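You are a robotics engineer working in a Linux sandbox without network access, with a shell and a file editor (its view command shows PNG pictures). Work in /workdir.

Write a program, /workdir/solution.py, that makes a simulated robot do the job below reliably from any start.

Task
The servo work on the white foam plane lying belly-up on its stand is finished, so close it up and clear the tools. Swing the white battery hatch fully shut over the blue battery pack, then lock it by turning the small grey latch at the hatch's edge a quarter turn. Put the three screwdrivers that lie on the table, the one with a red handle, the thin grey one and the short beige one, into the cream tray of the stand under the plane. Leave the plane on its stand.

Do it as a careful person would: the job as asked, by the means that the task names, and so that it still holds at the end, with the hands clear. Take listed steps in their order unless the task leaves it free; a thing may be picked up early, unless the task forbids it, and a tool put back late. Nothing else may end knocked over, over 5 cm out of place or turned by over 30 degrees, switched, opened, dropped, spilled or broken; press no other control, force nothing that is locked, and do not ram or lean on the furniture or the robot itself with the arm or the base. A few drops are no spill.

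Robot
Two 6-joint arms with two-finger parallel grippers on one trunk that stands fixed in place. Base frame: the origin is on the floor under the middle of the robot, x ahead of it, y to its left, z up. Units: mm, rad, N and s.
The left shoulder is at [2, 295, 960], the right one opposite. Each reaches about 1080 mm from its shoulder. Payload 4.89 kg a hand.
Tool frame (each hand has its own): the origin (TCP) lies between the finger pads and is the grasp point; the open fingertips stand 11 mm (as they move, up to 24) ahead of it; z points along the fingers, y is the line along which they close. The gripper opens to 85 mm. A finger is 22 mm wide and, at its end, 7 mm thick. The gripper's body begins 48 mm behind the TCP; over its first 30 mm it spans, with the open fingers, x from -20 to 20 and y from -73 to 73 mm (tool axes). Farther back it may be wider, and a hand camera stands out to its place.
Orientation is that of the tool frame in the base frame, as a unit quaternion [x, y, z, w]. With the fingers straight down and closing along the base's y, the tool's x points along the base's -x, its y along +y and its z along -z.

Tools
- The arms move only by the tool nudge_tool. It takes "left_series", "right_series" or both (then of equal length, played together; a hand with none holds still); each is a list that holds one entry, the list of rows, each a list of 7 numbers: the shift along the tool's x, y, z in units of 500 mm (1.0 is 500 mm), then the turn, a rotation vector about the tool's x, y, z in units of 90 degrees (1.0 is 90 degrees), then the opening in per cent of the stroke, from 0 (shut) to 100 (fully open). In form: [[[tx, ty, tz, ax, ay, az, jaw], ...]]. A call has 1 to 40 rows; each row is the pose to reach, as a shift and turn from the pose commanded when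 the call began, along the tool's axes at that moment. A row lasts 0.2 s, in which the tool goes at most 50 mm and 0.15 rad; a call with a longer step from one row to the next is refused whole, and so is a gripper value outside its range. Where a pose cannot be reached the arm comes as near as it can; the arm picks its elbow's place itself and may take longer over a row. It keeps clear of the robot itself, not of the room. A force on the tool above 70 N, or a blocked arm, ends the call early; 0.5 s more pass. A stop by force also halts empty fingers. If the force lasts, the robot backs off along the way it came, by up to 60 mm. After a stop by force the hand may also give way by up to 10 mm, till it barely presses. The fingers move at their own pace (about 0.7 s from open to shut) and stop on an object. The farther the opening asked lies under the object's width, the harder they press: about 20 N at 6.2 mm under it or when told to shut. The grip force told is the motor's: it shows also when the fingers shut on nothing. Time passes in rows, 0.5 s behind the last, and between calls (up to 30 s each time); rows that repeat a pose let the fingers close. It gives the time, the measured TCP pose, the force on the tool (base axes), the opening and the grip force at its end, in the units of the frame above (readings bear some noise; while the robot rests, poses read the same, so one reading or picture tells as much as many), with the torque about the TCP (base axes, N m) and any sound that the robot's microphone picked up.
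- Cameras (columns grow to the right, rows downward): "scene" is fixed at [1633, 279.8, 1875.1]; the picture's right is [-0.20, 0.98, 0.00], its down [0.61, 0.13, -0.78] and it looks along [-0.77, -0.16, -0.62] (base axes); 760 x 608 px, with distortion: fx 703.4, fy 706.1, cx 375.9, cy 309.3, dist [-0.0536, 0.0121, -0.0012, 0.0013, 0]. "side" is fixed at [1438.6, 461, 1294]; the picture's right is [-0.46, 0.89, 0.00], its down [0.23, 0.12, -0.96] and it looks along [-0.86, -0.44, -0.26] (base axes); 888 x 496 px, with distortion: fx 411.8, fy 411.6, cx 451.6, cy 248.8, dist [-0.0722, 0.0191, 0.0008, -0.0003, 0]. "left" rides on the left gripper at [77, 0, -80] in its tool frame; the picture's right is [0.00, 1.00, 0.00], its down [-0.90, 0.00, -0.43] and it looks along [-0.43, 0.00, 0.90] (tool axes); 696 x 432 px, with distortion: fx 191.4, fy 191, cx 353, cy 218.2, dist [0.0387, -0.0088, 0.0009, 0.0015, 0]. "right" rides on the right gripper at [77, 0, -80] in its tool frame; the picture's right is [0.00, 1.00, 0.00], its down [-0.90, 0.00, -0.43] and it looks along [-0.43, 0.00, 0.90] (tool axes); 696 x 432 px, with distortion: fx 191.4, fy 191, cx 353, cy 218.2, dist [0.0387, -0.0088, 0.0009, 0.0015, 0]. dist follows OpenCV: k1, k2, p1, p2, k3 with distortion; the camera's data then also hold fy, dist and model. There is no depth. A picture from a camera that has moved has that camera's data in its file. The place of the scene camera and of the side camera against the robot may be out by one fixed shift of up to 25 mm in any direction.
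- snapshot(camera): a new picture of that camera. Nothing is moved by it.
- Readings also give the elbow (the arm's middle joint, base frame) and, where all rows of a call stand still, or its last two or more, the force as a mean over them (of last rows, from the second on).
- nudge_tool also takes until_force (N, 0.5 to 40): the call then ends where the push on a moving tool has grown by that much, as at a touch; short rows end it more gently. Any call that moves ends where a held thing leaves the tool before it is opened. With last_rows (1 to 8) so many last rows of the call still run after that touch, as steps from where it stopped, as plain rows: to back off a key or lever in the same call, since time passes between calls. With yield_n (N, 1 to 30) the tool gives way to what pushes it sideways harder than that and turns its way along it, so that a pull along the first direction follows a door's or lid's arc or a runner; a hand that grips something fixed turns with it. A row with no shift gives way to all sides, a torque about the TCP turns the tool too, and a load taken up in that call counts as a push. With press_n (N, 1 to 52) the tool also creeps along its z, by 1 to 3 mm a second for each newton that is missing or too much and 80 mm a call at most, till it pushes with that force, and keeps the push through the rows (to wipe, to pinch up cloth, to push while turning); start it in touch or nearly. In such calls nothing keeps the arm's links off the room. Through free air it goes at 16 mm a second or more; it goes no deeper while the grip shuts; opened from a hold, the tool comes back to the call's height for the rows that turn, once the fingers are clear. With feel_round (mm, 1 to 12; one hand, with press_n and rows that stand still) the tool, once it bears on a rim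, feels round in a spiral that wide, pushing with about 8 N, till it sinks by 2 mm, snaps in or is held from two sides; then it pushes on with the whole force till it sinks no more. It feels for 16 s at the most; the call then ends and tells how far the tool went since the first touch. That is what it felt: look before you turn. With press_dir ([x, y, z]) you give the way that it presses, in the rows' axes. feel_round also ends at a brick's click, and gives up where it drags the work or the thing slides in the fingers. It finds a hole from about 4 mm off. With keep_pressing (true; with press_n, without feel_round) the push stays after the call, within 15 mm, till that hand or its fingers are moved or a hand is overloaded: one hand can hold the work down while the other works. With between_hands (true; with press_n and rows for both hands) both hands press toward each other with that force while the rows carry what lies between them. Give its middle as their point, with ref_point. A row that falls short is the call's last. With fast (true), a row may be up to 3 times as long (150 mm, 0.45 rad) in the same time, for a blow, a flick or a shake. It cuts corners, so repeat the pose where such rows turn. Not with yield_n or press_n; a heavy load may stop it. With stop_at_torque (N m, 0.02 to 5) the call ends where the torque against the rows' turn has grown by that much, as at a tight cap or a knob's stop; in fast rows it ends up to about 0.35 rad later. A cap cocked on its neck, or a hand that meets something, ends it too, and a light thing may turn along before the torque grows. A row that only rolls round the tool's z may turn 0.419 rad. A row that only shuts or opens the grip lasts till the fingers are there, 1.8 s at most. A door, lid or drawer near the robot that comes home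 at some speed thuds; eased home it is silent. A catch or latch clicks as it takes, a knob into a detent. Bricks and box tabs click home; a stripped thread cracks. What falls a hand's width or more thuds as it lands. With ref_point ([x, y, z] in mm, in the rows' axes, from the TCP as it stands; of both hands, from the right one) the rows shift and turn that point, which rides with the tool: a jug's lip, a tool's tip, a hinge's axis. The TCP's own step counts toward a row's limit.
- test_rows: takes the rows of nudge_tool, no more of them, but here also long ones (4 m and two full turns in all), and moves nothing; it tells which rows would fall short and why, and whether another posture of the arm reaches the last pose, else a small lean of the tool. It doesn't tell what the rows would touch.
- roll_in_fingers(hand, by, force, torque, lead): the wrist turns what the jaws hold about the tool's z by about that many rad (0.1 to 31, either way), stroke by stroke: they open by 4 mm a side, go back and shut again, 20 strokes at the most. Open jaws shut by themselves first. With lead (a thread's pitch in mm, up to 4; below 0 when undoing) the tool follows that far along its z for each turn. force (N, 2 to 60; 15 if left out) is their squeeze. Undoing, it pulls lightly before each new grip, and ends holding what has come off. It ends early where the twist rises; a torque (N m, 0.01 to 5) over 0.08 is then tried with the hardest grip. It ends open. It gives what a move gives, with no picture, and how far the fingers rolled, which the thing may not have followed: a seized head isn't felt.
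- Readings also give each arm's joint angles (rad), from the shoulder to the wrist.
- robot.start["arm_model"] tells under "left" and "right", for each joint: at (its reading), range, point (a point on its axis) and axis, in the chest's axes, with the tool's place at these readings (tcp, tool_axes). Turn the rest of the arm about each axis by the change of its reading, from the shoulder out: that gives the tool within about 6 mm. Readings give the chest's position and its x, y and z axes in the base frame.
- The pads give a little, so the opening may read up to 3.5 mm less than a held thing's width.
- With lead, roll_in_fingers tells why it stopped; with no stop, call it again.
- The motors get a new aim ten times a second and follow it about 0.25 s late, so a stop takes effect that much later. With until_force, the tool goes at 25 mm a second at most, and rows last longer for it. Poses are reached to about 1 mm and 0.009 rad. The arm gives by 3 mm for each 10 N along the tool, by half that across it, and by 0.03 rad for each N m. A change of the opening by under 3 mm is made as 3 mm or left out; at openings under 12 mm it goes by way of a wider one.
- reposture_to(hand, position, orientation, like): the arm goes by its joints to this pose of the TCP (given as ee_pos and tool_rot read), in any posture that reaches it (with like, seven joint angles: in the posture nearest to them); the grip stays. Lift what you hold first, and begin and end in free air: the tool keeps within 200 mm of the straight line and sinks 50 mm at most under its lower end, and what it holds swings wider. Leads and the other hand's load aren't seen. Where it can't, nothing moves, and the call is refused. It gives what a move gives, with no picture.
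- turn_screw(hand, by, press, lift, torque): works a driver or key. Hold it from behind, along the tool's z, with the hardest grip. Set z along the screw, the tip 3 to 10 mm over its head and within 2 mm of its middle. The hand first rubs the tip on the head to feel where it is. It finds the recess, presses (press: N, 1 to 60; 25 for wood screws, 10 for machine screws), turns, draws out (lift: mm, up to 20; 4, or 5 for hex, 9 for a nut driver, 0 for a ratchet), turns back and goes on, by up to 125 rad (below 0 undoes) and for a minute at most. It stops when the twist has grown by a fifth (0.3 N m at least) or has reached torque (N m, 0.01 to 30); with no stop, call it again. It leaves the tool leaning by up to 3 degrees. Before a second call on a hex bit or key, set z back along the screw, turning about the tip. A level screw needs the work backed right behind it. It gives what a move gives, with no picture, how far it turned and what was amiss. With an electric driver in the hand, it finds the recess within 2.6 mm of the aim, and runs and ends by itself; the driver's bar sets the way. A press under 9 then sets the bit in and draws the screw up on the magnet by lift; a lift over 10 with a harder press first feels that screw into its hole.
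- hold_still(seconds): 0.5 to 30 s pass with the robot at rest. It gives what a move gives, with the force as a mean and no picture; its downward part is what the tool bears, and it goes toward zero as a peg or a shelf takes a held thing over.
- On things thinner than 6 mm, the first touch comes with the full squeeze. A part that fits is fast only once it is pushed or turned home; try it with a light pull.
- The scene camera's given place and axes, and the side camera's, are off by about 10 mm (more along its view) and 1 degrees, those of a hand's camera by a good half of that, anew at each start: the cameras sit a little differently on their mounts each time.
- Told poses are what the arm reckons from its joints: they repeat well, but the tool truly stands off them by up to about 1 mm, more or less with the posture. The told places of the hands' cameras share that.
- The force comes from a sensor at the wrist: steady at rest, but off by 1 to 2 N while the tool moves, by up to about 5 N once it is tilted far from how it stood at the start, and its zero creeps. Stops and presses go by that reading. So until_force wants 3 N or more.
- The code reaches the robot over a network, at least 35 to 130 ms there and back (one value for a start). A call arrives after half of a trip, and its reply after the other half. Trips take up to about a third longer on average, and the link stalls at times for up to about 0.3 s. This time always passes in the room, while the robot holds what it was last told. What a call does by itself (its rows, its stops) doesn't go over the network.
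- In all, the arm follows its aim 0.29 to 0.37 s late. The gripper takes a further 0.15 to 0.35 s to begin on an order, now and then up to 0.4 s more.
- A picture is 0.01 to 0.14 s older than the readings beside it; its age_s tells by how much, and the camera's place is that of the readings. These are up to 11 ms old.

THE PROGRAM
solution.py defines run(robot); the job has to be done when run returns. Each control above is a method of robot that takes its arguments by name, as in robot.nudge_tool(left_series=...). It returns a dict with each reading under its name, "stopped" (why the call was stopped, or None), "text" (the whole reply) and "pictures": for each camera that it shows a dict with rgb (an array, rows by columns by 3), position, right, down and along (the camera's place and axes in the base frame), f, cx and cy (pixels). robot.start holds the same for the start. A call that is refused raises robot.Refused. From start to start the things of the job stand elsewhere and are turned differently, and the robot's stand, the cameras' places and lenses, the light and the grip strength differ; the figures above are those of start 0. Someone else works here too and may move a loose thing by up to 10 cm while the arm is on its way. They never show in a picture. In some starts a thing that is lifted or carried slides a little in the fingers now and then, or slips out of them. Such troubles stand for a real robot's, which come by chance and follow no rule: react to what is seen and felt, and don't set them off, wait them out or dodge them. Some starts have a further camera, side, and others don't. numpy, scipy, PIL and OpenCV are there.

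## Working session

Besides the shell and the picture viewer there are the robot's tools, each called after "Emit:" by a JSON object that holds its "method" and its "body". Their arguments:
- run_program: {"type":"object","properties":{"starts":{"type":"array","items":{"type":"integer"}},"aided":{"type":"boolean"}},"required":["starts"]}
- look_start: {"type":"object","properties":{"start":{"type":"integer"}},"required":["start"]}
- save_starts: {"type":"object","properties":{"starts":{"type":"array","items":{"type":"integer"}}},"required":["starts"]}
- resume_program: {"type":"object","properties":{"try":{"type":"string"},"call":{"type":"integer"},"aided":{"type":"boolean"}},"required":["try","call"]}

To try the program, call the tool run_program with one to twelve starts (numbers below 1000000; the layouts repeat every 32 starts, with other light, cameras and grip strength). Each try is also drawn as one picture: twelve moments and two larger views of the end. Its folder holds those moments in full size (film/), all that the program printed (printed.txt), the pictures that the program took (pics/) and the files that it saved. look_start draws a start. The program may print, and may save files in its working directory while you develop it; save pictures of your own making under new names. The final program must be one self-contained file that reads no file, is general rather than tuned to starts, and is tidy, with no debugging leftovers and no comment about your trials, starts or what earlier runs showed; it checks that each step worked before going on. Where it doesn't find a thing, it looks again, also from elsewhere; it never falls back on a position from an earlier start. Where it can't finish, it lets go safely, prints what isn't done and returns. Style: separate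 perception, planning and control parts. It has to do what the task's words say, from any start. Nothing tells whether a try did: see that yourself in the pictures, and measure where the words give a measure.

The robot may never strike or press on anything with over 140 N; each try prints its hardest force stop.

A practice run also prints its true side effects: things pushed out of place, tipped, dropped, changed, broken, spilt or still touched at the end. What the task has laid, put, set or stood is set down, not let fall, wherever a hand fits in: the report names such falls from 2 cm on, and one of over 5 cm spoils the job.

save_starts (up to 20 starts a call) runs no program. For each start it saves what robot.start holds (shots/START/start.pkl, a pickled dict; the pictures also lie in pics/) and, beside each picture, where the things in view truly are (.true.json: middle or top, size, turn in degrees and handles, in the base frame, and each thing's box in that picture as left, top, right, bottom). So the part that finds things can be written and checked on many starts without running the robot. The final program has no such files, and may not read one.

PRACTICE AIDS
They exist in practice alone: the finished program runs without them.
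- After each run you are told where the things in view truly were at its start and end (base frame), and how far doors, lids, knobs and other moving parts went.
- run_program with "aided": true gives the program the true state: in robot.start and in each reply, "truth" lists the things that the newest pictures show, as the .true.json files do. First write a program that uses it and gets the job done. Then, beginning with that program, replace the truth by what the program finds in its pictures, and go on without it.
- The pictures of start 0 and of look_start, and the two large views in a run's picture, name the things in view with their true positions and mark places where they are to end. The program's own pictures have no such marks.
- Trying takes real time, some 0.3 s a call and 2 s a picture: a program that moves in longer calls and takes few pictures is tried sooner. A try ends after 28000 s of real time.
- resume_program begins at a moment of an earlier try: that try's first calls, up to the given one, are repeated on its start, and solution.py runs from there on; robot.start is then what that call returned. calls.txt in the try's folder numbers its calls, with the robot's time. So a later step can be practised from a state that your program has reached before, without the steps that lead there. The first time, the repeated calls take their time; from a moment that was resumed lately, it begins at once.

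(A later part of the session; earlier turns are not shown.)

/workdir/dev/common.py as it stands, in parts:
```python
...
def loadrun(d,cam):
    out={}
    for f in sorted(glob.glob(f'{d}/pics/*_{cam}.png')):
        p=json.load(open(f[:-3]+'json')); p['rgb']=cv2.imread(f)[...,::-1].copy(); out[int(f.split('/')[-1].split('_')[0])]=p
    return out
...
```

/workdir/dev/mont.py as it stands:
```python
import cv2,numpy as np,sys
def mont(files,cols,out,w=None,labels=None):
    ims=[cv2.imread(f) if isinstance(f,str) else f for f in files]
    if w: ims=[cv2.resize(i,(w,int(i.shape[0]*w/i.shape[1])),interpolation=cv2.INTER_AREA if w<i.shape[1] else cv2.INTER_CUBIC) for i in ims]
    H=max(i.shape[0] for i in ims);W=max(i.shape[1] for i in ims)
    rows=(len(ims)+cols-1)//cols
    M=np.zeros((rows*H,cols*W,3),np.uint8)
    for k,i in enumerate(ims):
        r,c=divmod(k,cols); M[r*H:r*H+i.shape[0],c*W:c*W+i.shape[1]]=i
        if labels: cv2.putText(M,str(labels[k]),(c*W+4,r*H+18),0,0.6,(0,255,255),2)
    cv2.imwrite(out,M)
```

View /workdir/out/a.png

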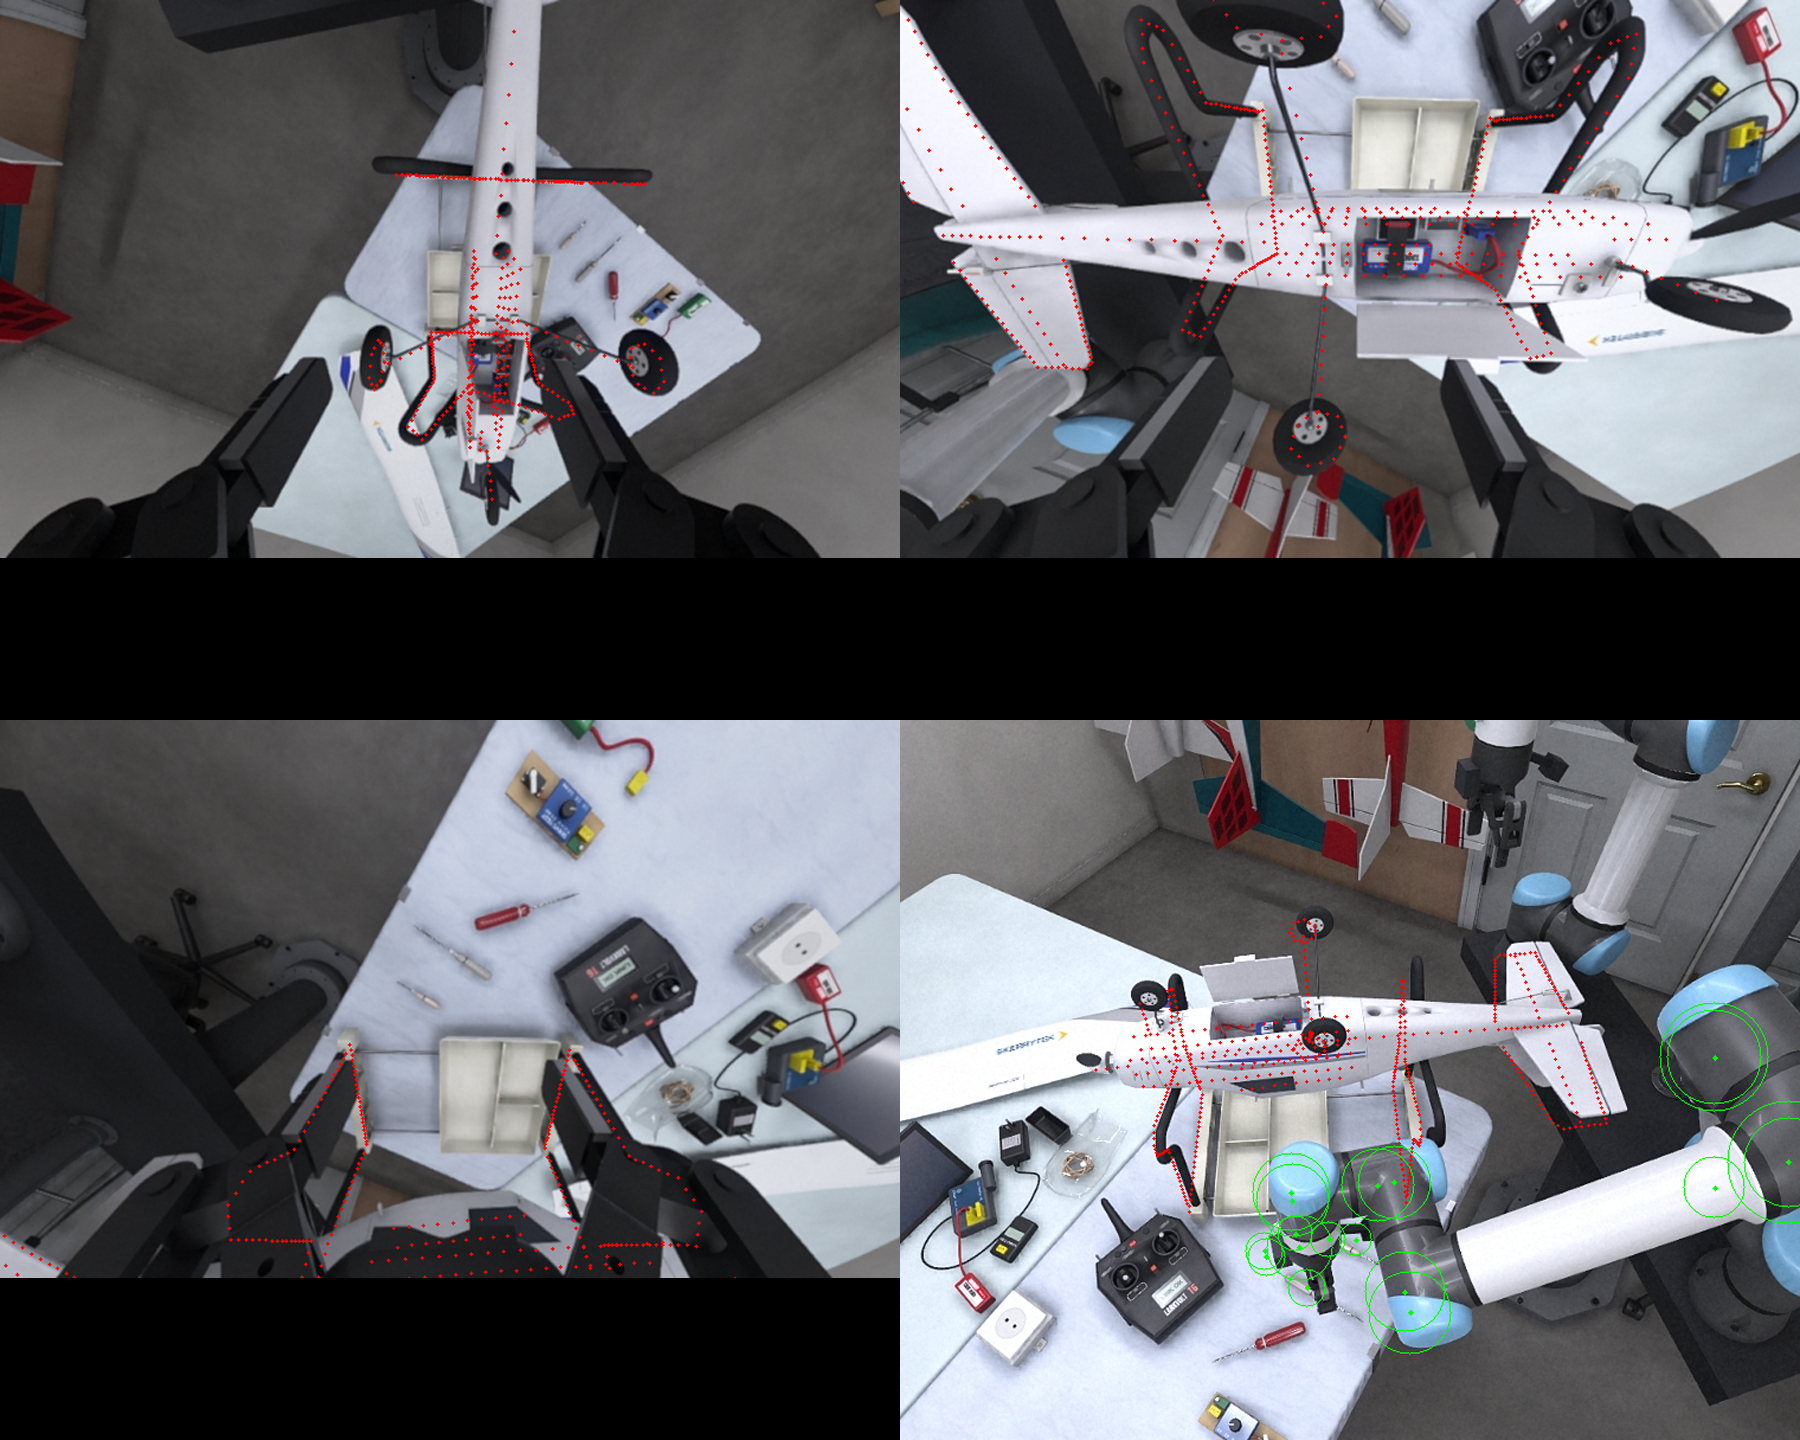

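```bash
cd /workdir && ls -la . src dev runs out | head -120 && wc -l src/* && cat src/a_geom.py src/b_view.py
```

```text
.:
total 44
drwxr-xr-x  9 agent agent 4096 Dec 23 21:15 .
drwxr-xr-x 22 root  root  4096 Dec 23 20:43 ..
drwxr-xr-x  2 agent agent 4096 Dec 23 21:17 dev
drwxr-xr-x  2 agent agent 4096 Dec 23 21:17 out
drwxr-xr-x  2 agent agent 4096 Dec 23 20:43 pics
drwxr-xr-x  4 agent agent 4096 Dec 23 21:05 runs
drwxr-xr-x 34 agent agent 4096 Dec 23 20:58 shots
-rw-r--r--  1 agent agent 4367 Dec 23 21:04 solution.py
drwxr-xr-x  2 agent agent 4096 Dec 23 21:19 src
drwxr-xr-x  3 agent agent 4096 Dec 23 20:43 start0

dev:
total 48
drwxr-xr-x 2 agent agent 4096 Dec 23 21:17 .
drwxr-xr-x 9 agent agent 4096 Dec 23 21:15 ..
-rw-r--r-- 1 agent agent 2663 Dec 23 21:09 ba0.py
-rw-r--r-- 1 agent agent 2234 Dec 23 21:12 cam0.py
-rw-r--r-- 1 agent agent 2052 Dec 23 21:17 common.py
-rw-r--r-- 1 agent agent  950 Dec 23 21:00 ex1.py
-rw-r--r-- 1 agent agent 2267 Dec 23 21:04 ex2.py
-rw-r--r-- 1 agent agent 2100 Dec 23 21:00 lib0.py
-rw-r--r-- 1 agent agent  632 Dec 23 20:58 mont.py
-rw-r--r-- 1 agent agent 1983 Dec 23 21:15 padfit.py
-rw-r--r-- 1 agent agent  725 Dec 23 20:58 summ.py
-rw-r--r-- 1 agent agent 1950 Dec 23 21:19 t.py

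out:
total 15660
drwxr-xr-x 2 agent agent    4096 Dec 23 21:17 .
drwxr-xr-x 9 agent agent    4096 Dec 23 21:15 ..
-rw-r--r-- 1 agent agent 3015195 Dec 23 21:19 a.png
-rw-r--r-- 1 agent agent 2765378 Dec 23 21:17 b.png
-rw-r--r-- 1 agent agent     440 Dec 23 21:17 m6.pkl
-rw-r--r-- 1 agent agent 5062715 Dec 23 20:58 scene0.png
-rw-r--r-- 1 agent agent 5167986 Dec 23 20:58 scene1.png

runs:
total 16
drwxr-xr-x 4 agent agent 4096 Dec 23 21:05 .
drwxr-xr-x 9 agent agent 4096 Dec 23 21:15 ..
drwxr-xr-x 4 agent agent 4096 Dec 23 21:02 003_start6
drwxr-xr-x 4 agent agent 4096 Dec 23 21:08 004_start6

src:
total 36
drwxr-xr-x 2 agent agent 4096 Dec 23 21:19 .
drwxr-xr-x 9 agent agent 4096 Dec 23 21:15 ..
-rw-r--r-- 1 agent agent 1869 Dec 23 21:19 a_geom.py
-rw-r--r-- 1 agent agent 5146 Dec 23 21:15 b_view.py
-rw-r--r-- 1 agent agent 4207 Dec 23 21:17 c_calib.py
-rw-r--r-- 1 agent agent 5899 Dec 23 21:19 k_kin.py
   55 src/a_geom.py
  102 src/b_view.py
   76 src/c_calib.py
  102 src/k_kin.py
  335 total
import itertools

import cv2
import numpy as np
from scipy.optimize import least_squares
from scipy.spatial.transform import Rotation


# ======================================================================== geometry

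def unit(v):
    v = np.asarray(v, float)
    return v / np.linalg.norm(v, axis=-1, keepdims=True)


def pose(position=(0, 0, 0), rotation=None):
    """A 4 x 4 pose; a stack of positions and rotations gives a stack of poses."""
    position = np.asarray(position, float)
    out = np.zeros(position.shape[:-1] + (4, 4))
    out[..., :3, :3] = np.eye(3) if rotation is None else rotation
    out[..., :3, 3] = position
    out[..., 3, 3] = 1
    return out


def turned(axes, *degrees):
    """The rotation by these angles about the named axes, each carried along by those before it."""
    return Rotation.from_euler(axes.upper(), degrees, degrees=True).as_matrix().reshape(3, 3)


def displaced(steps):
    """Poses from rows of a shift (mm) and a rotation vector (degrees)."""
    steps = np.asarray(steps, float)
    return pose(steps[..., :3], Rotation.from_rotvec(np.radians(steps[..., 3:])).as_matrix())


def apply(poses, points):
    """The points, given in the frame of each pose, in the frame that the poses are given in."""
    points = np.asarray(points, float)
    shift = poses[..., :3, 3] if points.ndim == 1 else poses[..., None, :3, 3]
    return points @ np.swapaxes(poses[..., :3, :3], -1, -2) + shift


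def heading(frame):
    """Direction of a frame's x axis on the floor plan, in degrees."""
    return np.degrees(np.arctan2(frame[1, 0], frame[0, 0]))


def wrapped(degrees):
    return (degrees + 180) % 360 - 180


def fingers_down(yaw, pitch=0.0, roll=0.0):
    """Tool rotation with the fingers down and its x along yaw, then tipped about its y and its x."""
    return turned("zx", yaw, 180) @ turned("yx", pitch, roll)


# ======================================================================== perception: pictures

class View:
    """A picture with the place that it was taken from."""

    def __init__(self, picture):
        self.rgb = np.asarray(picture["rgb"], np.float32)
        self.focal = np.array([picture["f"], picture.get("fy", picture["f"])])
        self.centre = np.array([picture["cx"], picture["cy"]])
        self.dist = np.asarray(picture.get("dist", np.zeros(5)), float)
        axes = Rotation.from_matrix(np.column_stack([picture[k] for k in ("right", "down", "along")]))
        self.told = pose(picture["position"], axes.as_matrix())
        self.pose = self.told
        grey = self.rgb.mean(axis=2)
        self.light = grey / max(np.percentile(grey, 90), 1.0)
        self.clear = np.ones(grey.shape, np.float32)
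        self._blurred = {}

    def pixels(self, local):
        """Pixel places of points in the camera's frame; those out of its field land off the picture."""
        depth = np.maximum(local[..., 2], 1e-3)
        x, y = np.clip(local[..., 0] / depth, -2.2, 2.2), np.clip(local[..., 1] / depth, -1.5, 1.5)
        k1, k2, p1, p2, k3 = self.dist
        r2 = x * x + y * y
        gain = 1 + r2 * (k1 + r2 * (k2 + r2 * k3))
        u = self.focal[0] * (x * gain + 2 * p1 * x * y + p2 * (r2 + 2 * x * x)) + self.centre[0]
        v = self.focal[1] * (y * gain + 2 * p2 * x * y + p1 * (r2 + 2 * y * y)) + self.centre[1]
        return np.where(r2 < 4.6, u, -9).astype(np.float32), v.astype(np.float32)

    def project(self, frames, points):
        return self.pixels(apply(np.linalg.inv(self.pose) @ frames, points))

    def rays(self, pixels):
        """Directions, in the camera's frame and with z = 1, of the rays through these pixels."""
        matrix = np.array([[self.focal[0], 0, self.centre[0]], [0, self.focal[1], self.centre[1]], [0, 0, 1]])
        flat = cv2.undistortPoints(np.asarray(pixels, float).reshape(-1, 1, 2), matrix, self.dist)[:, 0]
        return np.column_stack([flat, np.ones(len(flat))])

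    def blurred(self, sigma):
        """Lightness, smoothed; NaN where the robot's own fingers are in the way."""
        if sigma not in self._blurred:
            smooth = cv2.GaussianBlur(self.light, (0, 0), sigma)
            self._blurred[sigma] = np.where(self.clear > 0, smooth, np.nan).astype(np.float32)
        return self._blurred[sigma]


def sample(image, u, v):
    return cv2.remap(image, u, v, cv2.INTER_LINEAR, borderMode=cv2.BORDER_CONSTANT, borderValue=(np.nan,) * 3)


class Outline:
    """Edges of a thing in its own frame: points, each with the direction in which it gets lighter."""

    def __init__(self):
        self.points, self.lighter = np.zeros((0, 3)), np.zeros((0, 3))

    def add(self, points, lighter):
        self.points = np.vstack([self.points, points])
        self.lighter = np.vstack([self.lighter, np.broadcast_to(unit(lighter), np.shape(points))])
        return self

    def edge(self, start, end, lighter, count):
        return self.add(np.linspace(start, end, count), lighter)

    def line(self, start, end, across, count):
        """A dark line; across reaches from its middle to one side."""
        across = np.asarray(across, float)
        return self.edge(start + across, end + across, across, count).edge(start - across, end - across, -across, count)

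    def ring(self, centre, first, second, count, sign=1):
        """An ellipse with these half axes, darker inside (or lighter, with sign -1)."""
        angles = np.arange(count)[:, None] * 2 * np.pi / count
        spokes = np.cos(angles) * first + np.sin(angles) * second
        return self.add(centre + spokes, sign * spokes)

    def contrasts(self, view, frames, reach, sigma):
        """For each frame and point, how much lighter the lighter side is; NaN where it is not in view."""
        image = view.blurred(sigma)
        both = np.vstack([self.points + reach * self.lighter, self.points - reach * self.lighter])
        values = sample(image, *view.project(frames, both))
        return values[:, :len(self.points)] - values[:, len(self.points):]

    def score(self, views, frames, reach, sigma, full=0.25):
        """How well the edges show in the views with the thing at each of the frames, from -1 to 1."""
        return np.mean([np.nan_to_num(np.tanh(self.contrasts(view, frames, reach, sigma) / full)).mean(axis=1)
                        for view in views], axis=0)


def climb(score, frame, spread, rounds=12, tries=120):
    """The frame near the given one that scores best; spread is the search's width in mm and degrees."""
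    random = np.random.default_rng(0)
    mean, shape = np.zeros(6), np.diag(np.asarray(spread, float))
    for _ in range(rounds):
        steps = mean + random.normal(size=(tries, len(shape))) @ shape
        steps[0] = mean
        best = steps[np.argsort(-score(frame @ displaced(steps)))[:tries // 8]]
        shape = np.linalg.qr(np.vstack([0.75 * (best - mean) / np.sqrt(len(best)), 0.55 * shape]), mode="r")
        mean = best.mean(axis=0)
    frame = frame @ displaced(mean)
    return frame, float(score(frame[None])[0])
```

```bash
cd /workdir && cat src/c_calib.py src/k_kin.py
```

```text
# ======================================================================== perception: the hand camera's mount

TOLD_MOUNT = pose((77, 0, -80.4), turned("yz", -25.47, 90))     # the camera in the tool frame, as told
PAD_TIP = 11.0                                                  # open fingertips, ahead of the TCP


def pad_outline(opening):
    """The silhouette of both open finger pads as the hand's camera sees it, in the tool frame."""
    outline, half = Outline(), opening / 2
    for side in (1, -1):
        inner, outer = side * half, side * (half + 6.6)
        outline.edge((-11, inner, PAD_TIP - 32), (-11, inner, PAD_TIP - 5), (-1, -side, 0), 14)
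        outline.edge((-6, inner, PAD_TIP), (6, inner, PAD_TIP), (0, -side / 2, 1), 8)
        outline.edge((11, outer, PAD_TIP - 9), (11, outer, PAD_TIP - 5), (1, side, 0), 4)
        outline.edge((9.7, inner + side, PAD_TIP - 1.2), (9.7, outer - side, PAD_TIP - 1.2), (1, 0, 1), 6)
    return outline


def matched_rays(views):
    """Rays to the same spots of the room in pairs of views: (first view, second view, rays, rays)."""
    sift, found = cv2.SIFT_create(contrastThreshold=0.02, enable_precise_upscale=True), []
    for view in views:
        points, looks = sift.detectAndCompute(np.uint8(255 * (view.rgb.mean(axis=2) / 255) ** 0.7), None)
        if looks is not None and len(looks) > 20:
            found.append((view, np.array([p.pt for p in points]), np.sqrt(looks / looks.sum(axis=1, keepdims=True))))
    pairs = []
    for (one, at_one, looks_one), (two, at_two, looks_two) in itertools.combinations(found, 2):
        likeness = looks_one @ looks_two.T
        partner, gaps = likeness.argmax(axis=1), 1 - np.sort(likeness, axis=1)[:, -2:]
        keep = (likeness.argmax(axis=0)[partner] == np.arange(len(partner))) & (gaps[:, 1] < 0.64 * gaps[:, 0])
        keep &= np.linalg.norm(at_one - at_two[partner], axis=1) > 3
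        if keep.sum() > 8 and np.linalg.norm(one.told[:3, 3] - two.told[:3, 3]) > 25:
            pairs.append((one, two, one.rays(at_one[keep]), two.rays(at_two[partner[keep]])))
    return pairs


def ray_misses(pairs, correction):
    """By how many pixels matched rays miss each other if the camera sits off its told place by correction."""
    misses = []
    for one, two, rays_one, rays_two in pairs:
        step = np.linalg.inv(two.told @ correction) @ one.told @ correction
        essential = np.cross(step[:3, 3], step[:3, :3], axisb=0).T
        lines_two, lines_one = rays_one @ essential.T, rays_two @ essential
        size = np.sqrt((lines_two[:, :2] ** 2 + lines_one[:, :2] ** 2).sum(axis=1))
        misses.append(one.focal[0] * (rays_two * lines_two).sum(axis=1) / size)
    return np.concatenate(misses)


def find_mount(pictures, opening):
    """Where a hand's camera truly sits in the tool frame, from pictures taken with open fingers from several places.

    The pads, which stand still in the pictures, give its place; the room, which moves, gives its axes.
    """
    views = [View(picture) for picture in pictures]
    still = View(pictures[0])
    still.light, still.pose = np.mean([view.light for view in views], axis=0), np.eye(4)
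    pads, pairs = pad_outline(opening), matched_rays(views)

    def fit_place(tool, spread):
        return climb(lambda frames: pads.score([still], frames, 0.5, 0.7, 0.5), tool, [spread] * 3 + [0] * 3)

    def about_tips(angles):
        return pose((0, 0, PAD_TIP)) @ displaced([0, 0, 0, *angles]) @ pose((0, 0, -PAD_TIP))

    shifts = np.array(list(itertools.product(range(-24, 25, 2), range(-24, 25, 2), range(-34, 35, 2))), float)
    tools = np.array_split(np.linalg.inv(TOLD_MOUNT) @ pose(shifts), 4)
    scores = np.concatenate([pads.score([still], part, 2, 1.5) for part in tools])
    tool, score = fit_place(np.concatenate(tools)[scores.argmax()], 1.5)
    for softness in (2.0, 0.5) if pairs else ():
        def misses(angles):
            return np.r_[ray_misses(pairs, np.linalg.inv(tool @ about_tips(angles) @ TOLD_MOUNT)), angles]
        tool = tool @ about_tips(least_squares(misses, np.zeros(3), loss="cauchy", f_scale=softness).x)
        tool, score = fit_place(tool, 0.5)
    return np.linalg.inv(tool), score


# ======================================================================== planning: the arm and the room it has

class ArmModel:
    """An arm's kinematics and bulk, from the description that the robot gives at the start."""

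    HAND = [((0, 0, -262), (0, 0, -105), 44), ((0, -40, -62), (0, 40, -62), 26),
            ((40, 0, -110), (78, 0, -86), 24), ((-45, 0, -120), (-45, 0, -100), 25)]

    def __init__(self, start, side):
        model = start["arm_model"][side]
        chest = pose(start["chest position"], np.array(start["chest axes"]).T)
        self.moving = [i for i, axis in enumerate(model["axis"]) if np.linalg.norm(axis) > 0.5]
        self.points = apply(chest, np.array(model["point"])[self.moving])
        self.axes = unit(np.array(model["axis"])[self.moving] @ chest[:3, :3].T)
        self.rest = np.array(model["at"])[self.moving]
        self.low, self.high = (np.array(model["range"])[self.moving] + [0.06, -0.06]).T
        self.low[2] = 0.3                                           # keep the elbow bent
        self.tool = chest @ pose(model["tcp"], np.array(model["tool_axes"]).T)
        self.spin = np.array([np.cross(np.eye(3), axis) for axis in self.axes])
        shoulder, elbow, wrist, knee = self.points[1:5]
        upper_end = elbow + self.axes[1] * ((shoulder - elbow) @ self.axes[1])
        hub = apply(self.tool, (0, 0, -242))
        capsules = [(1, shoulder, upper_end, 50), (2, upper_end, elbow, 58), (2, elbow, wrist, 42),
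                    (3, wrist + 22 * unit(wrist - knee), knee, 43), (4, knee + 20 * unit(knee - hub), hub, 43)]
        capsules += [(5, apply(self.tool, a), apply(self.tool, b), radius) for a, b, radius in self.HAND]
        self.carriers = [c[0] for c in capsules]
        self.ends = np.array([c[1:3] for c in capsules])
        self.radii = np.array([c[3] for c in capsules], float)

    def links(self, joints):
        """How each link has moved from where it was at the start."""
        angles = (joints - self.rest)[:, None, None]
        turns = np.eye(3) + np.sin(angles) * self.spin + (1 - np.cos(angles)) * self.spin @ self.spin
        steps = pose(self.points - np.einsum("nij,nj->ni", turns, self.points), turns)
        return np.array(list(itertools.accumulate(steps, np.matmul)))

    def solve(self, target, joints):
        """The joint angles next to the given ones that reach the target, or None."""
        for _ in range(25):
            links = self.links(joints)
            tool = links[-1] @ self.tool
            twist = Rotation.from_matrix(target[:3, :3] @ tool[:3, :3].T).as_rotvec()
            error = np.r_[(target[:3, 3] - tool[:3, 3]) / 300, twist]
            if np.abs(error).max() < 1e-3:
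                return joints if np.all((joints > self.low) & (joints < self.high)) else None
            axes = np.einsum("nij,nj->ni", links[:, :3, :3], self.axes)
            points = np.einsum("nij,nj->ni", links[:, :3, :3], self.points) + links[:, :3, 3]
            jacobian = np.hstack([np.cross(axes, tool[:3, 3] - points) / 300, axes]).T
            step = jacobian.T @ np.linalg.solve(jacobian @ jacobian.T + 1e-4 * np.eye(6), error)
            joints = joints + step * min(1.0, 0.4 / np.abs(step).max())
        return None

    def gaps(self, joints, balls):
        """For each part of the arm, its distance from the nearest ball (rows of x, y, z and radius)."""
        ends = apply(self.links(joints)[self.carriers], self.ends)
        return capsule_gaps(ends[:, 0], ends[:, 1], balls).min(axis=1) - self.radii


def capsule_gaps(starts, ends, balls):
    """Distances from each line segment to each ball's surface."""
    along = (ends - starts)[:, None]
    offsets = balls[None, :, :3] - starts[:, None]
    share = np.clip((offsets * along).sum(axis=2) / (along * along).sum(axis=2), 0, 1)
    return np.linalg.norm(offsets - share[..., None] * along, axis=2) - balls[:, 3]


def balls_along(corners, radius, spacing=12.0):
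    """Balls in a row along a line with these corners."""
    corners = np.asarray(corners, float)
    rows = [np.linspace(a, b, int(np.linalg.norm(b - a) / spacing) + 2) for a, b in zip(corners, corners[1:])]
    centres = np.vstack(rows)
    return np.column_stack([centres, np.full(len(centres), radius)])


def placed(frame, balls):
    return np.column_stack([apply(frame, balls[:, :3]), balls[:, 3]])


def levelled(frame):
    return pose(frame[:3, 3], turned("z", heading(frame)))


def plane_bulk(plane):
    """Balls that fill the plane and its stand."""
    body = [balls_along([(-330, 0, -65), (-90, 0, -55)], 38, 25), balls_along([(-440, 0, -70), (-330, 0, -65)], 18),
            balls_along([(232, 0, 0), (228, 0, 65)], 28), balls_along([(290, 0, -70), (345, 0, -70)], 45, 25)]
    for side in (1, -1):
        body += [balls_along([(-80, side * 26, z), (270, side * 26, z)], 26, 20) for z in (-28, -62, -96)]
        body += [balls_along([(-60, side * 24, -125), (110, side * 24, -130)], 26, 20),
                 balls_along([(-20, side * 25, -4), (-22, side * 115, 72)], 3),
                 balls_along([(-22 + 22 * np.cos(a), side * 126, 72 + 22 * np.sin(a)) for a in np.arange(8) * 0.9], 11),
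                 balls_along([(-462, side * 35, -78), (-449, side * 196, -78), (-382, side * 198, -78),
                              (-370, side * 186, -78), (-333, side * 30, -78)], 5, 10),
                 balls_along([(-410, side * 30, -78), (-410, side * 190, -78)], 5, 20)]
    stand = []
    for x in (-182, 218):
        cradle = [(156, -305), (136, -147), (180, -97), (177, -72), (146, -62), (-18, -127), (-99, -20), (-124, -42),
                  (-87, -152), (-104, -305)]
        stand += [balls_along([(x, y, z) for y, z in cradle], 13), balls_along([(x, -105, -325), (x, 162, -325)], 21)]
    return np.vstack([placed(plane, np.vstack(body)), placed(levelled(plane) @ pose(rotation=turned("z", -2)), np.vstack(stand))])
```

```bash
cd /workdir && cat dev/common.py dev/lib0.py dev/ex2.py
```

```text
import sys,pickle,json,glob,time,os
sys.path.insert(0,'/workdir/dev')
for f in sorted(glob.glob('/workdir/src/[a-y]_*.py')): exec(compile(open(f).read(),f,'exec'))
from mont import mont
np.set_printoptions(suppress=True,linewidth=200,precision=2)
def loadrun(d,cam):
    out={}
    for f in sorted(glob.glob(f'{d}/pics/*_{cam}.png')):
        p=json.load(open(f[:-3]+'json')); p['rgb']=cv2.imread(f)[...,::-1].copy(); out[int(f.split('/')[-1].split('_')[0])]=p
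    return out
def mview(p,mount):
    v=View(p); v.pose=v.told@np.linalg.inv(TOLD_MOUNT)@mount; return v
def showmount(m):
    D=np.linalg.inv(TOLD_MOUNT)@m
    return np.r_[m[:3,3],np.degrees(Rotation.from_matrix(D[:3,:3]).as_rotvec())]
_y=unit([43,248,6]); _x=unit([0.984,-0.1735,-0.047]); _z=unit(np.cross(_x,_y)); _x=np.cross(_y,_z)
P6=pose([649.3,-89,1126],np.c_[_x,_y,_z])
def ortho(v,F,xr,yr,z,res,grid=None):
    xs=np.arange(xr[0],xr[1],res); ys=np.arange(yr[1],yr[0],-res)
    X,Y=np.meshgrid(xs,ys); u,w=v.project(F,np.c_[X.ravel(),Y.ravel(),np.full(X.size,z)])
    im=np.clip(cv2.remap(v.rgb[...,::-1].copy(),u.reshape(X.shape),w.reshape(X.shape),cv2.INTER_CUBIC),0,255).astype(np.uint8)
    if grid:
        o=im.copy()
        for g in np.arange(np.ceil(xr[0]/grid)*grid,xr[1],grid):
            c=int(round((g-xr[0])/res)); cv2.line(o,(c,0),(c,len(ys)),(0,200,0),1)
            for t in (im,o): cv2.putText(t,'%g'%g,(c+2,len(ys)-4),0,0.4,(0,0,255),1)
        for g in np.arange(np.ceil(yr[0]/grid)*grid,yr[1],grid):
            c=int(round((yr[1]-g)/res)); cv2.line(o,(0,c),(len(xs),c),(0,200,0),1)
            for t in (im,o): cv2.putText(t,'%g'%g,(2,c-2),0,0.4,(0,0,255),1)
        im=cv2.addWeighted(im,0.6,o,0.4,0)
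    return im
def draw(v,F,pts,k=2,col=(0,0,255),im=None,r=1):
    if im is None: im=cv2.resize(v.rgb[...,::-1].astype(np.uint8),None,fx=k,fy=k,interpolation=cv2.INTER_CUBIC)
    for u in zip(*v.project(F,pts)):
        if abs(u[0])<5000 and abs(u[1])<5000: cv2.circle(im,tuple(np.round((np.array(u)+.5)*k-.5).astype(int).tolist()),r,col,-1)
    return im
import numpy as np, cv2, pickle, time
from scipy.spatial.transform import Rotation as Rot
def unit(v): v=np.asarray(v,float); return v/np.linalg.norm(v)
def pose(p,R): T=np.eye(4);T[:3,:3]=R;T[:3,3]=p;return T
def down(yaw,pitch=0,roll=0):
    # tool x along yaw (deg), z down; pitch about tool y
    a=np.radians(yaw); x=np.array([np.cos(a),np.sin(a),0]); z=np.array([0,0,-1.]); y=np.cross(z,x)
    return np.c_[x,y,z]@Rot.from_euler('YX',[pitch,roll],degrees=True).as_matrix()
class Arm:
    def __init__(s,robot,side):
        s.r=robot;s.side=side;s.last=robot.start;s.jaw=min(100,robot.start[side+'_opening']/0.85)
    def pose(s):
        return pose(s.last[s.side+'_ee_pos'],Rot.from_quat(s.last[s.side+'_tool_rot']).as_matrix())
    def path(s,poses,jaw=None,step=40,turn=0.13,hold=0,**kw):
        if jaw is not None: s.jaw=jaw
        cur=s.pose(); seq=[]; a=cur
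        for b in poses:
            rv=Rot.from_matrix(a[:3,:3].T@b[:3,:3]).as_rotvec(); d=b[:3,3]-a[:3,3]
            n=int(max(1,np.ceil(np.linalg.norm(d)/step),np.ceil(np.linalg.norm(rv)/turn)))
            for i in range(1,n+1): seq.append(pose(a[:3,3]+d*i/n,a[:3,:3]@Rot.from_rotvec(rv*i/n).as_matrix()))
            a=b
        seq+= [seq[-1]]*hold
        for k in range(0,len(seq),40):
            inv=np.linalg.inv(s.pose()); rows=[]
            for T in seq[k:k+40]:
                D=inv@T
                rows.append([float(v) for v in np.r_[D[:3,3]/500,Rot.from_matrix(D[:3,:3]).as_rotvec()/(np.pi/2),s.jaw]])
            t=time.time()
            s.last=s.r.nudge_tool(**{s.side+'_series':[rows]},**kw)
            if s.last['stopped']: break
        L=s.last
        print(s.side,'t',L['clock'],'pos',L[s.side+'_ee_pos'],'want',np.round(poses[-1][:3,3],1),'F',L[s.side+'_force'],'Tq',L[s.side+'_ft_torque'],'open',L[s.side+'_opening'],L[s.side+'_finger_force'],'q',L[s.side+'_joint angles'],'stop',L['stopped'],list(L.get('pictures',{})))
        return s.last
LOG=[]
def snap(robot,cam,tag=''):
    r=robot.snapshot(camera=cam)
    LOG.append((tag,cam,r))
    pickle.dump(LOG,open('log.pkl','wb'))
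    return r
def T_(r,name):
    for t in r['truth']:
        if t['name']==name: return t
def run(robot):
    A=Arm(robot,'right')
    lat=T_(robot.start,'hatch latch'); 
    y=unit([43,248,6]); x=unit([0.984,-0.1735,-0.047]); z=unit(np.cross(x,y)); x=np.cross(y,z)
    P=pose(np.array(lat['pivot'])+[0.3,0,0],np.c_[x,y,z])
    def pp(p,yaw,pitch=0,roll=0): return P@pose(p,down(yaw,pitch,roll))
    A.path([pp([-120,-60,190],180)],jaw=100); snap(robot,'right','open')
    for a in [([-40,0,160],180,0),([0,0,140],180,0),([40,0,130],180,15),([0,0,140],135,0),([0,0,140],90,0),([0,0,140],45,0),([0,0,140],0,0),([-20,0,150],0,-15),([0,0,140],90,0),([0,0,140],180,0),([0,0,140],240,0),([0,-20,140],270,0)]:
        A.path([pp(*a)]); snap(robot,'right','open')
    # shut the hatch
    A.path([pp([45,-75,125],270)],jaw=0,hold=3); snap(robot,'right','closedjaw')
    def arc(deg,r=62,off=3):
        a=np.radians(deg)
        c=np.array([45,-45.3+r*np.cos(a)-off*np.sin(a),-1.2+r*np.sin(a)+off*np.cos(a)])
        return pp(c+[0,-11,24],270)
    A.path([pp([45,-70,85],270)],step=20); snap(robot,'right','push')
    for degs in [(85,80,75,70),(65,60,55,50,45),(40,35,30,25),(20,15,10,6)]:
        A.path([arc(d) for d in degs]); r=snap(robot,'scene','push'); print(T_(r,'battery hatch'))
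    A.path([arc(-6)],until_force=4,step=2); r=snap(robot,'scene','push'); print(A.last['text'][-300:],T_(r,'battery hatch'))
    print(np.linalg.inv(P)@A.pose())
    A.path([pp([45,5,140],270)]); 
    A.path([pp([0,0,140],270)],jaw=100); r=snap(robot,'right','shut');print(T_(r,'battery hatch'))
    for a in [([0,0,130],180,0),([0,0,80],180,0),([20,0,50],180,0),([0,0,45],180,0),([0,0,130],180,0),([0,0,130],90,0),([0,0,130],0,0),([0,0,80],0,0),([-10,0,40],0,0),([0,0,80],0,-25),([0,0,130],0,0),([0,0,130],90,0)]:
        A.path([pp(*a)]); snap(robot,'right','shut')
    A.path([pp([0,0,60],90)],jaw=0,hold=3); snap(robot,'right','closedjaw')
    A.path([pp([0,0,45],90)]); snap(robot,'right','closedjaw');snap(robot,'side');snap(robot,'scene')
    A.path([pp([0,0,28],90)],until_force=3,step=2); print(np.linalg.inv(P)@A.pose()); snap(robot,'right','touch')
    A.path([pp([0,0,50],90)]);
    for j in (12,20,35,50,70):
        A.path([pp([0,0,50],90)],jaw=j,hold=3);snap(robot,'right','jaw')
```

View /workdir/start0/pics/000_scene.png

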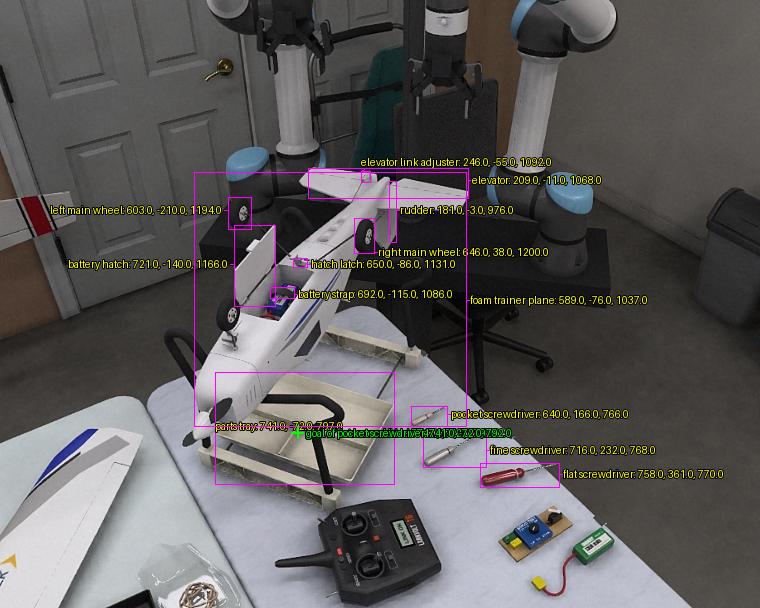

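```bash
cd /workdir && cat dev/mont.py && ls runs/004_start6/pics | grep png | tr '\n' ' ' && ls runs/003_start6/pics | grep png | tr '\n' ' ' && cat shots/6/pics/000_scene.true.json | head -c 3500
```

```text
import cv2,numpy as np,sys
def mont(files,cols,out,w=None,labels=None):
    ims=[cv2.imread(f) if isinstance(f,str) else f for f in files]
    if w: ims=[cv2.resize(i,(w,int(i.shape[0]*w/i.shape[1])),interpolation=cv2.INTER_AREA if w<i.shape[1] else cv2.INTER_CUBIC) for i in ims]
    H=max(i.shape[0] for i in ims);W=max(i.shape[1] for i in ims)
    rows=(len(ims)+cols-1)//cols
    M=np.zeros((rows*H,cols*W,3),np.uint8)
    for k,i in enumerate(ims):
        r,c=divmod(k,cols); M[r*H:r*H+i.shape[0],c*W:c*W+i.shape[1]]=i
        if labels: cv2.putText(M,str(labels[k]),(c*W+4,r*H+18),0,0.6,(0,255,255),2)
    cv2.imwrite(out,M)
000_left.png 000_right.png 000_scene.png 000_side.png 002_right.png 004_right.png 006_right.png 009_right.png 011_right.png 013_right.png 016_right.png 018_right.png 020_right.png 022_right.png 025_right.png 027_right.png 029_right.png 032_right.png 034_right.png 036_scene.png 038_scene.png 040_scene.png 042_scene.png 044_scene.png 047_right.png 050_right.png 052_right.png 054_right.png 056_right.png 058_right.png 061_right.png 063_right.png 065_right.png 067_right.png 070_right.png 072_right.png 074_right.png 077_right.png 079_right.png 080_side.png 081_scene.png 083_right.png 086_right.png 089_right.png 091_right.png 093_right.png 095_right.png 000_left.png 000_right.png 000_scene.png 000_side.png 002_left.png 004_left.png 006_left.png 008_left.png 011_left.png 013_left.png 015_left.png 017_left.png 020_left.png 021_scene.png 022_side.png 024_left.png 028_left.png 030_left.png 032_left.png 035_left.png 037_left.png 039_left.png 040_scene.png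 041_side.png {"time_s": 0.0, "things": [{"name": "battery hatch", "centre": [721.0, -140.0, 1166.0], "handles": [[725.0, -139.0, 1209.0]], "moves": "turns", "axis": [0.98, -0.17, -0.05], "pivot": [719.0, -147.0, 1120.0], "now": 80.0, "shut_open": [0.0, 165.0], "box": [253, 198, 337, 239]}, {"name": "hatch latch", "centre": [650.0, -86.0, 1131.0], "handles": [[650.0, -89.0, 1134.0]], "moves": "turns", "axis": [0.04, -0.03, 1.0], "pivot": [649.0, -89.0, 1126.0], "now": 90.0, "shut_open": [0.0, 90.0], "box": [339, 238, 345, 252]}, {"name": "flat screwdriver", "centre": [836.0, 278.0, 770.0], "size": [160.0, 22.0, 19.0], "yaw": 6.0, "tilt": 0, "foot_top_z": [760.0, 779.0], "box": [263, 507, 343, 544]}, {"name": "parts tray", "centre": [741.0, -72.0, 797.0], "size": [212.0, 300.0, 34.0], "yaw": 168.0, "tilt": 0, "foot_top_z": [780.0, 814.0], "box": [263, 312, 364, 421]}, {"name": "fine screwdriver", "centre": [716.0, 232.0, 768.0], "size": [155.0, 18.0, 16.0], "yaw": 135.0, "tilt": 0, "foot_top_z": [760.0, 776.0], "box": [325, 468, 391, 509]}, {"name": "pocket screwdriver", "centre": [640.0, 166.0, 766.0], "size": [90.0, 14.0, 12.0], "yaw": 135.0, "tilt": 0, "foot_top_z": [760.0, 772.0], "box": [366, 438, 405, 460]}, {"name": "elevator link adjuster", "centre": [246.0, -55.0, 1092.0], "handles": [[246.0, -55.0, 1092.0]], "moves": "turns", "axis": [-0.98, 0.17, 0.05], "pivot": [256.0, -57.0, 1091.0], "now": 360.0, "shut_open": [0.0, 1080.0], "box": [542, 227, 565, 233]}, {"name": "left main wheel", "centre": [603.0, -210.0, 1194.0], "moves": "turns", "axis": [-0.17, -0.98, -0.02], "pivot": [603.0, -210.0, 1194.0], "now": -0.2, "shut_open": [0.0, 360.0], "box": [334, 156, 367, 185]}, {"name": "right main wheel", "centre": [646.0, 38.0, 1200.0], "moves": "turns", "axis": [-0.17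, -0.98, -0.02], "pivot": [646.0, 38.0, 1200.0], "now": -0.2, "shut_open": [0.0, 360.0], "box": [339, 253, 378, 284]}, {"name": "elevator", "centre": [209.0, -11.0, 1068.0], "moves": "turns", "axis": [-0.17, -0.98, -0.02], "pivot": [226.0, -14.0, 1068.0], "now": 3.0, "shut_open": [0.0, 30.0], "box": [537, 186, 614, 334]}, {"name": "rudder link adjuster", "centre": [255.0, 10.0, 1033.0], "handles": [[255.0, 10.0, 1033.0]], "moves": "turns", "axis": [-0.98, 0.17, 0.05], "pivot": [264.0, 8.0, 1033.0], "now": -360.0, "shut_open": [0.0, 1080.0]}, {"name": "foam trainer plane", "centre": [589.0, -76.0, 1037.0], "size": [777.0, 400.0, 328.0], "yaw": 170.0, "tilt": 3, "foot_top_z": [851.0, 1223.0], "box": [176, 175, 599, 337]}, {"name": "battery strap", "centre": [692.0, -115.0, 1086.0], "corners": [[681.0, -128.0, 1073.0], [697.0, -130.0, 1080.0], [704.0, -91.0, 1089.0], [688.0, -88.0, 1090.0]], "top_z": 1095.0, "own_corners": [[696.0, -130.0, 1064.0], [680.0, -127.0, 1065.0], [688.0, -88.0, 1090.0], [704.0, -91.0, 1089.0]], "lies_open": 0.79, "box": [315, 250, 324, 265]}, {"name": "rudder", "centre": [181.0, -3.0, 976.0], "moves": "turns", "axis": [0.04, -0.03, 1.0], "pivot": [203.0, -7.0, 981.0], "now": -3.0, "shut_open": [0.0, 35.0], "box": [570, 257, 595, 287]}, {"name": "battery pack", "centre": [694.0, -108.0, 1074.0], "size": [72.0, 34.0, 22.0], "yaw": 170.0, "tilt": 3, "foot_top_z": [1061.0, 1087.0], "box": [301, 251, 339, 267]}]}
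```

```bash
cd /workdir && cat > dev/t.py <<'E'
exec(open('/workdir/dev/common.py').read())
R=loadrun('runs/004_start6','right')
ks=[0,2,4,6,11,16,22,25,27,47,50,52]
mont([R[k]['rgb'][...,::-1] for k in ks],3,'out/a.png',w=620,labels=ks)
E
python3 dev/t.py
```

```text
(no output)
```

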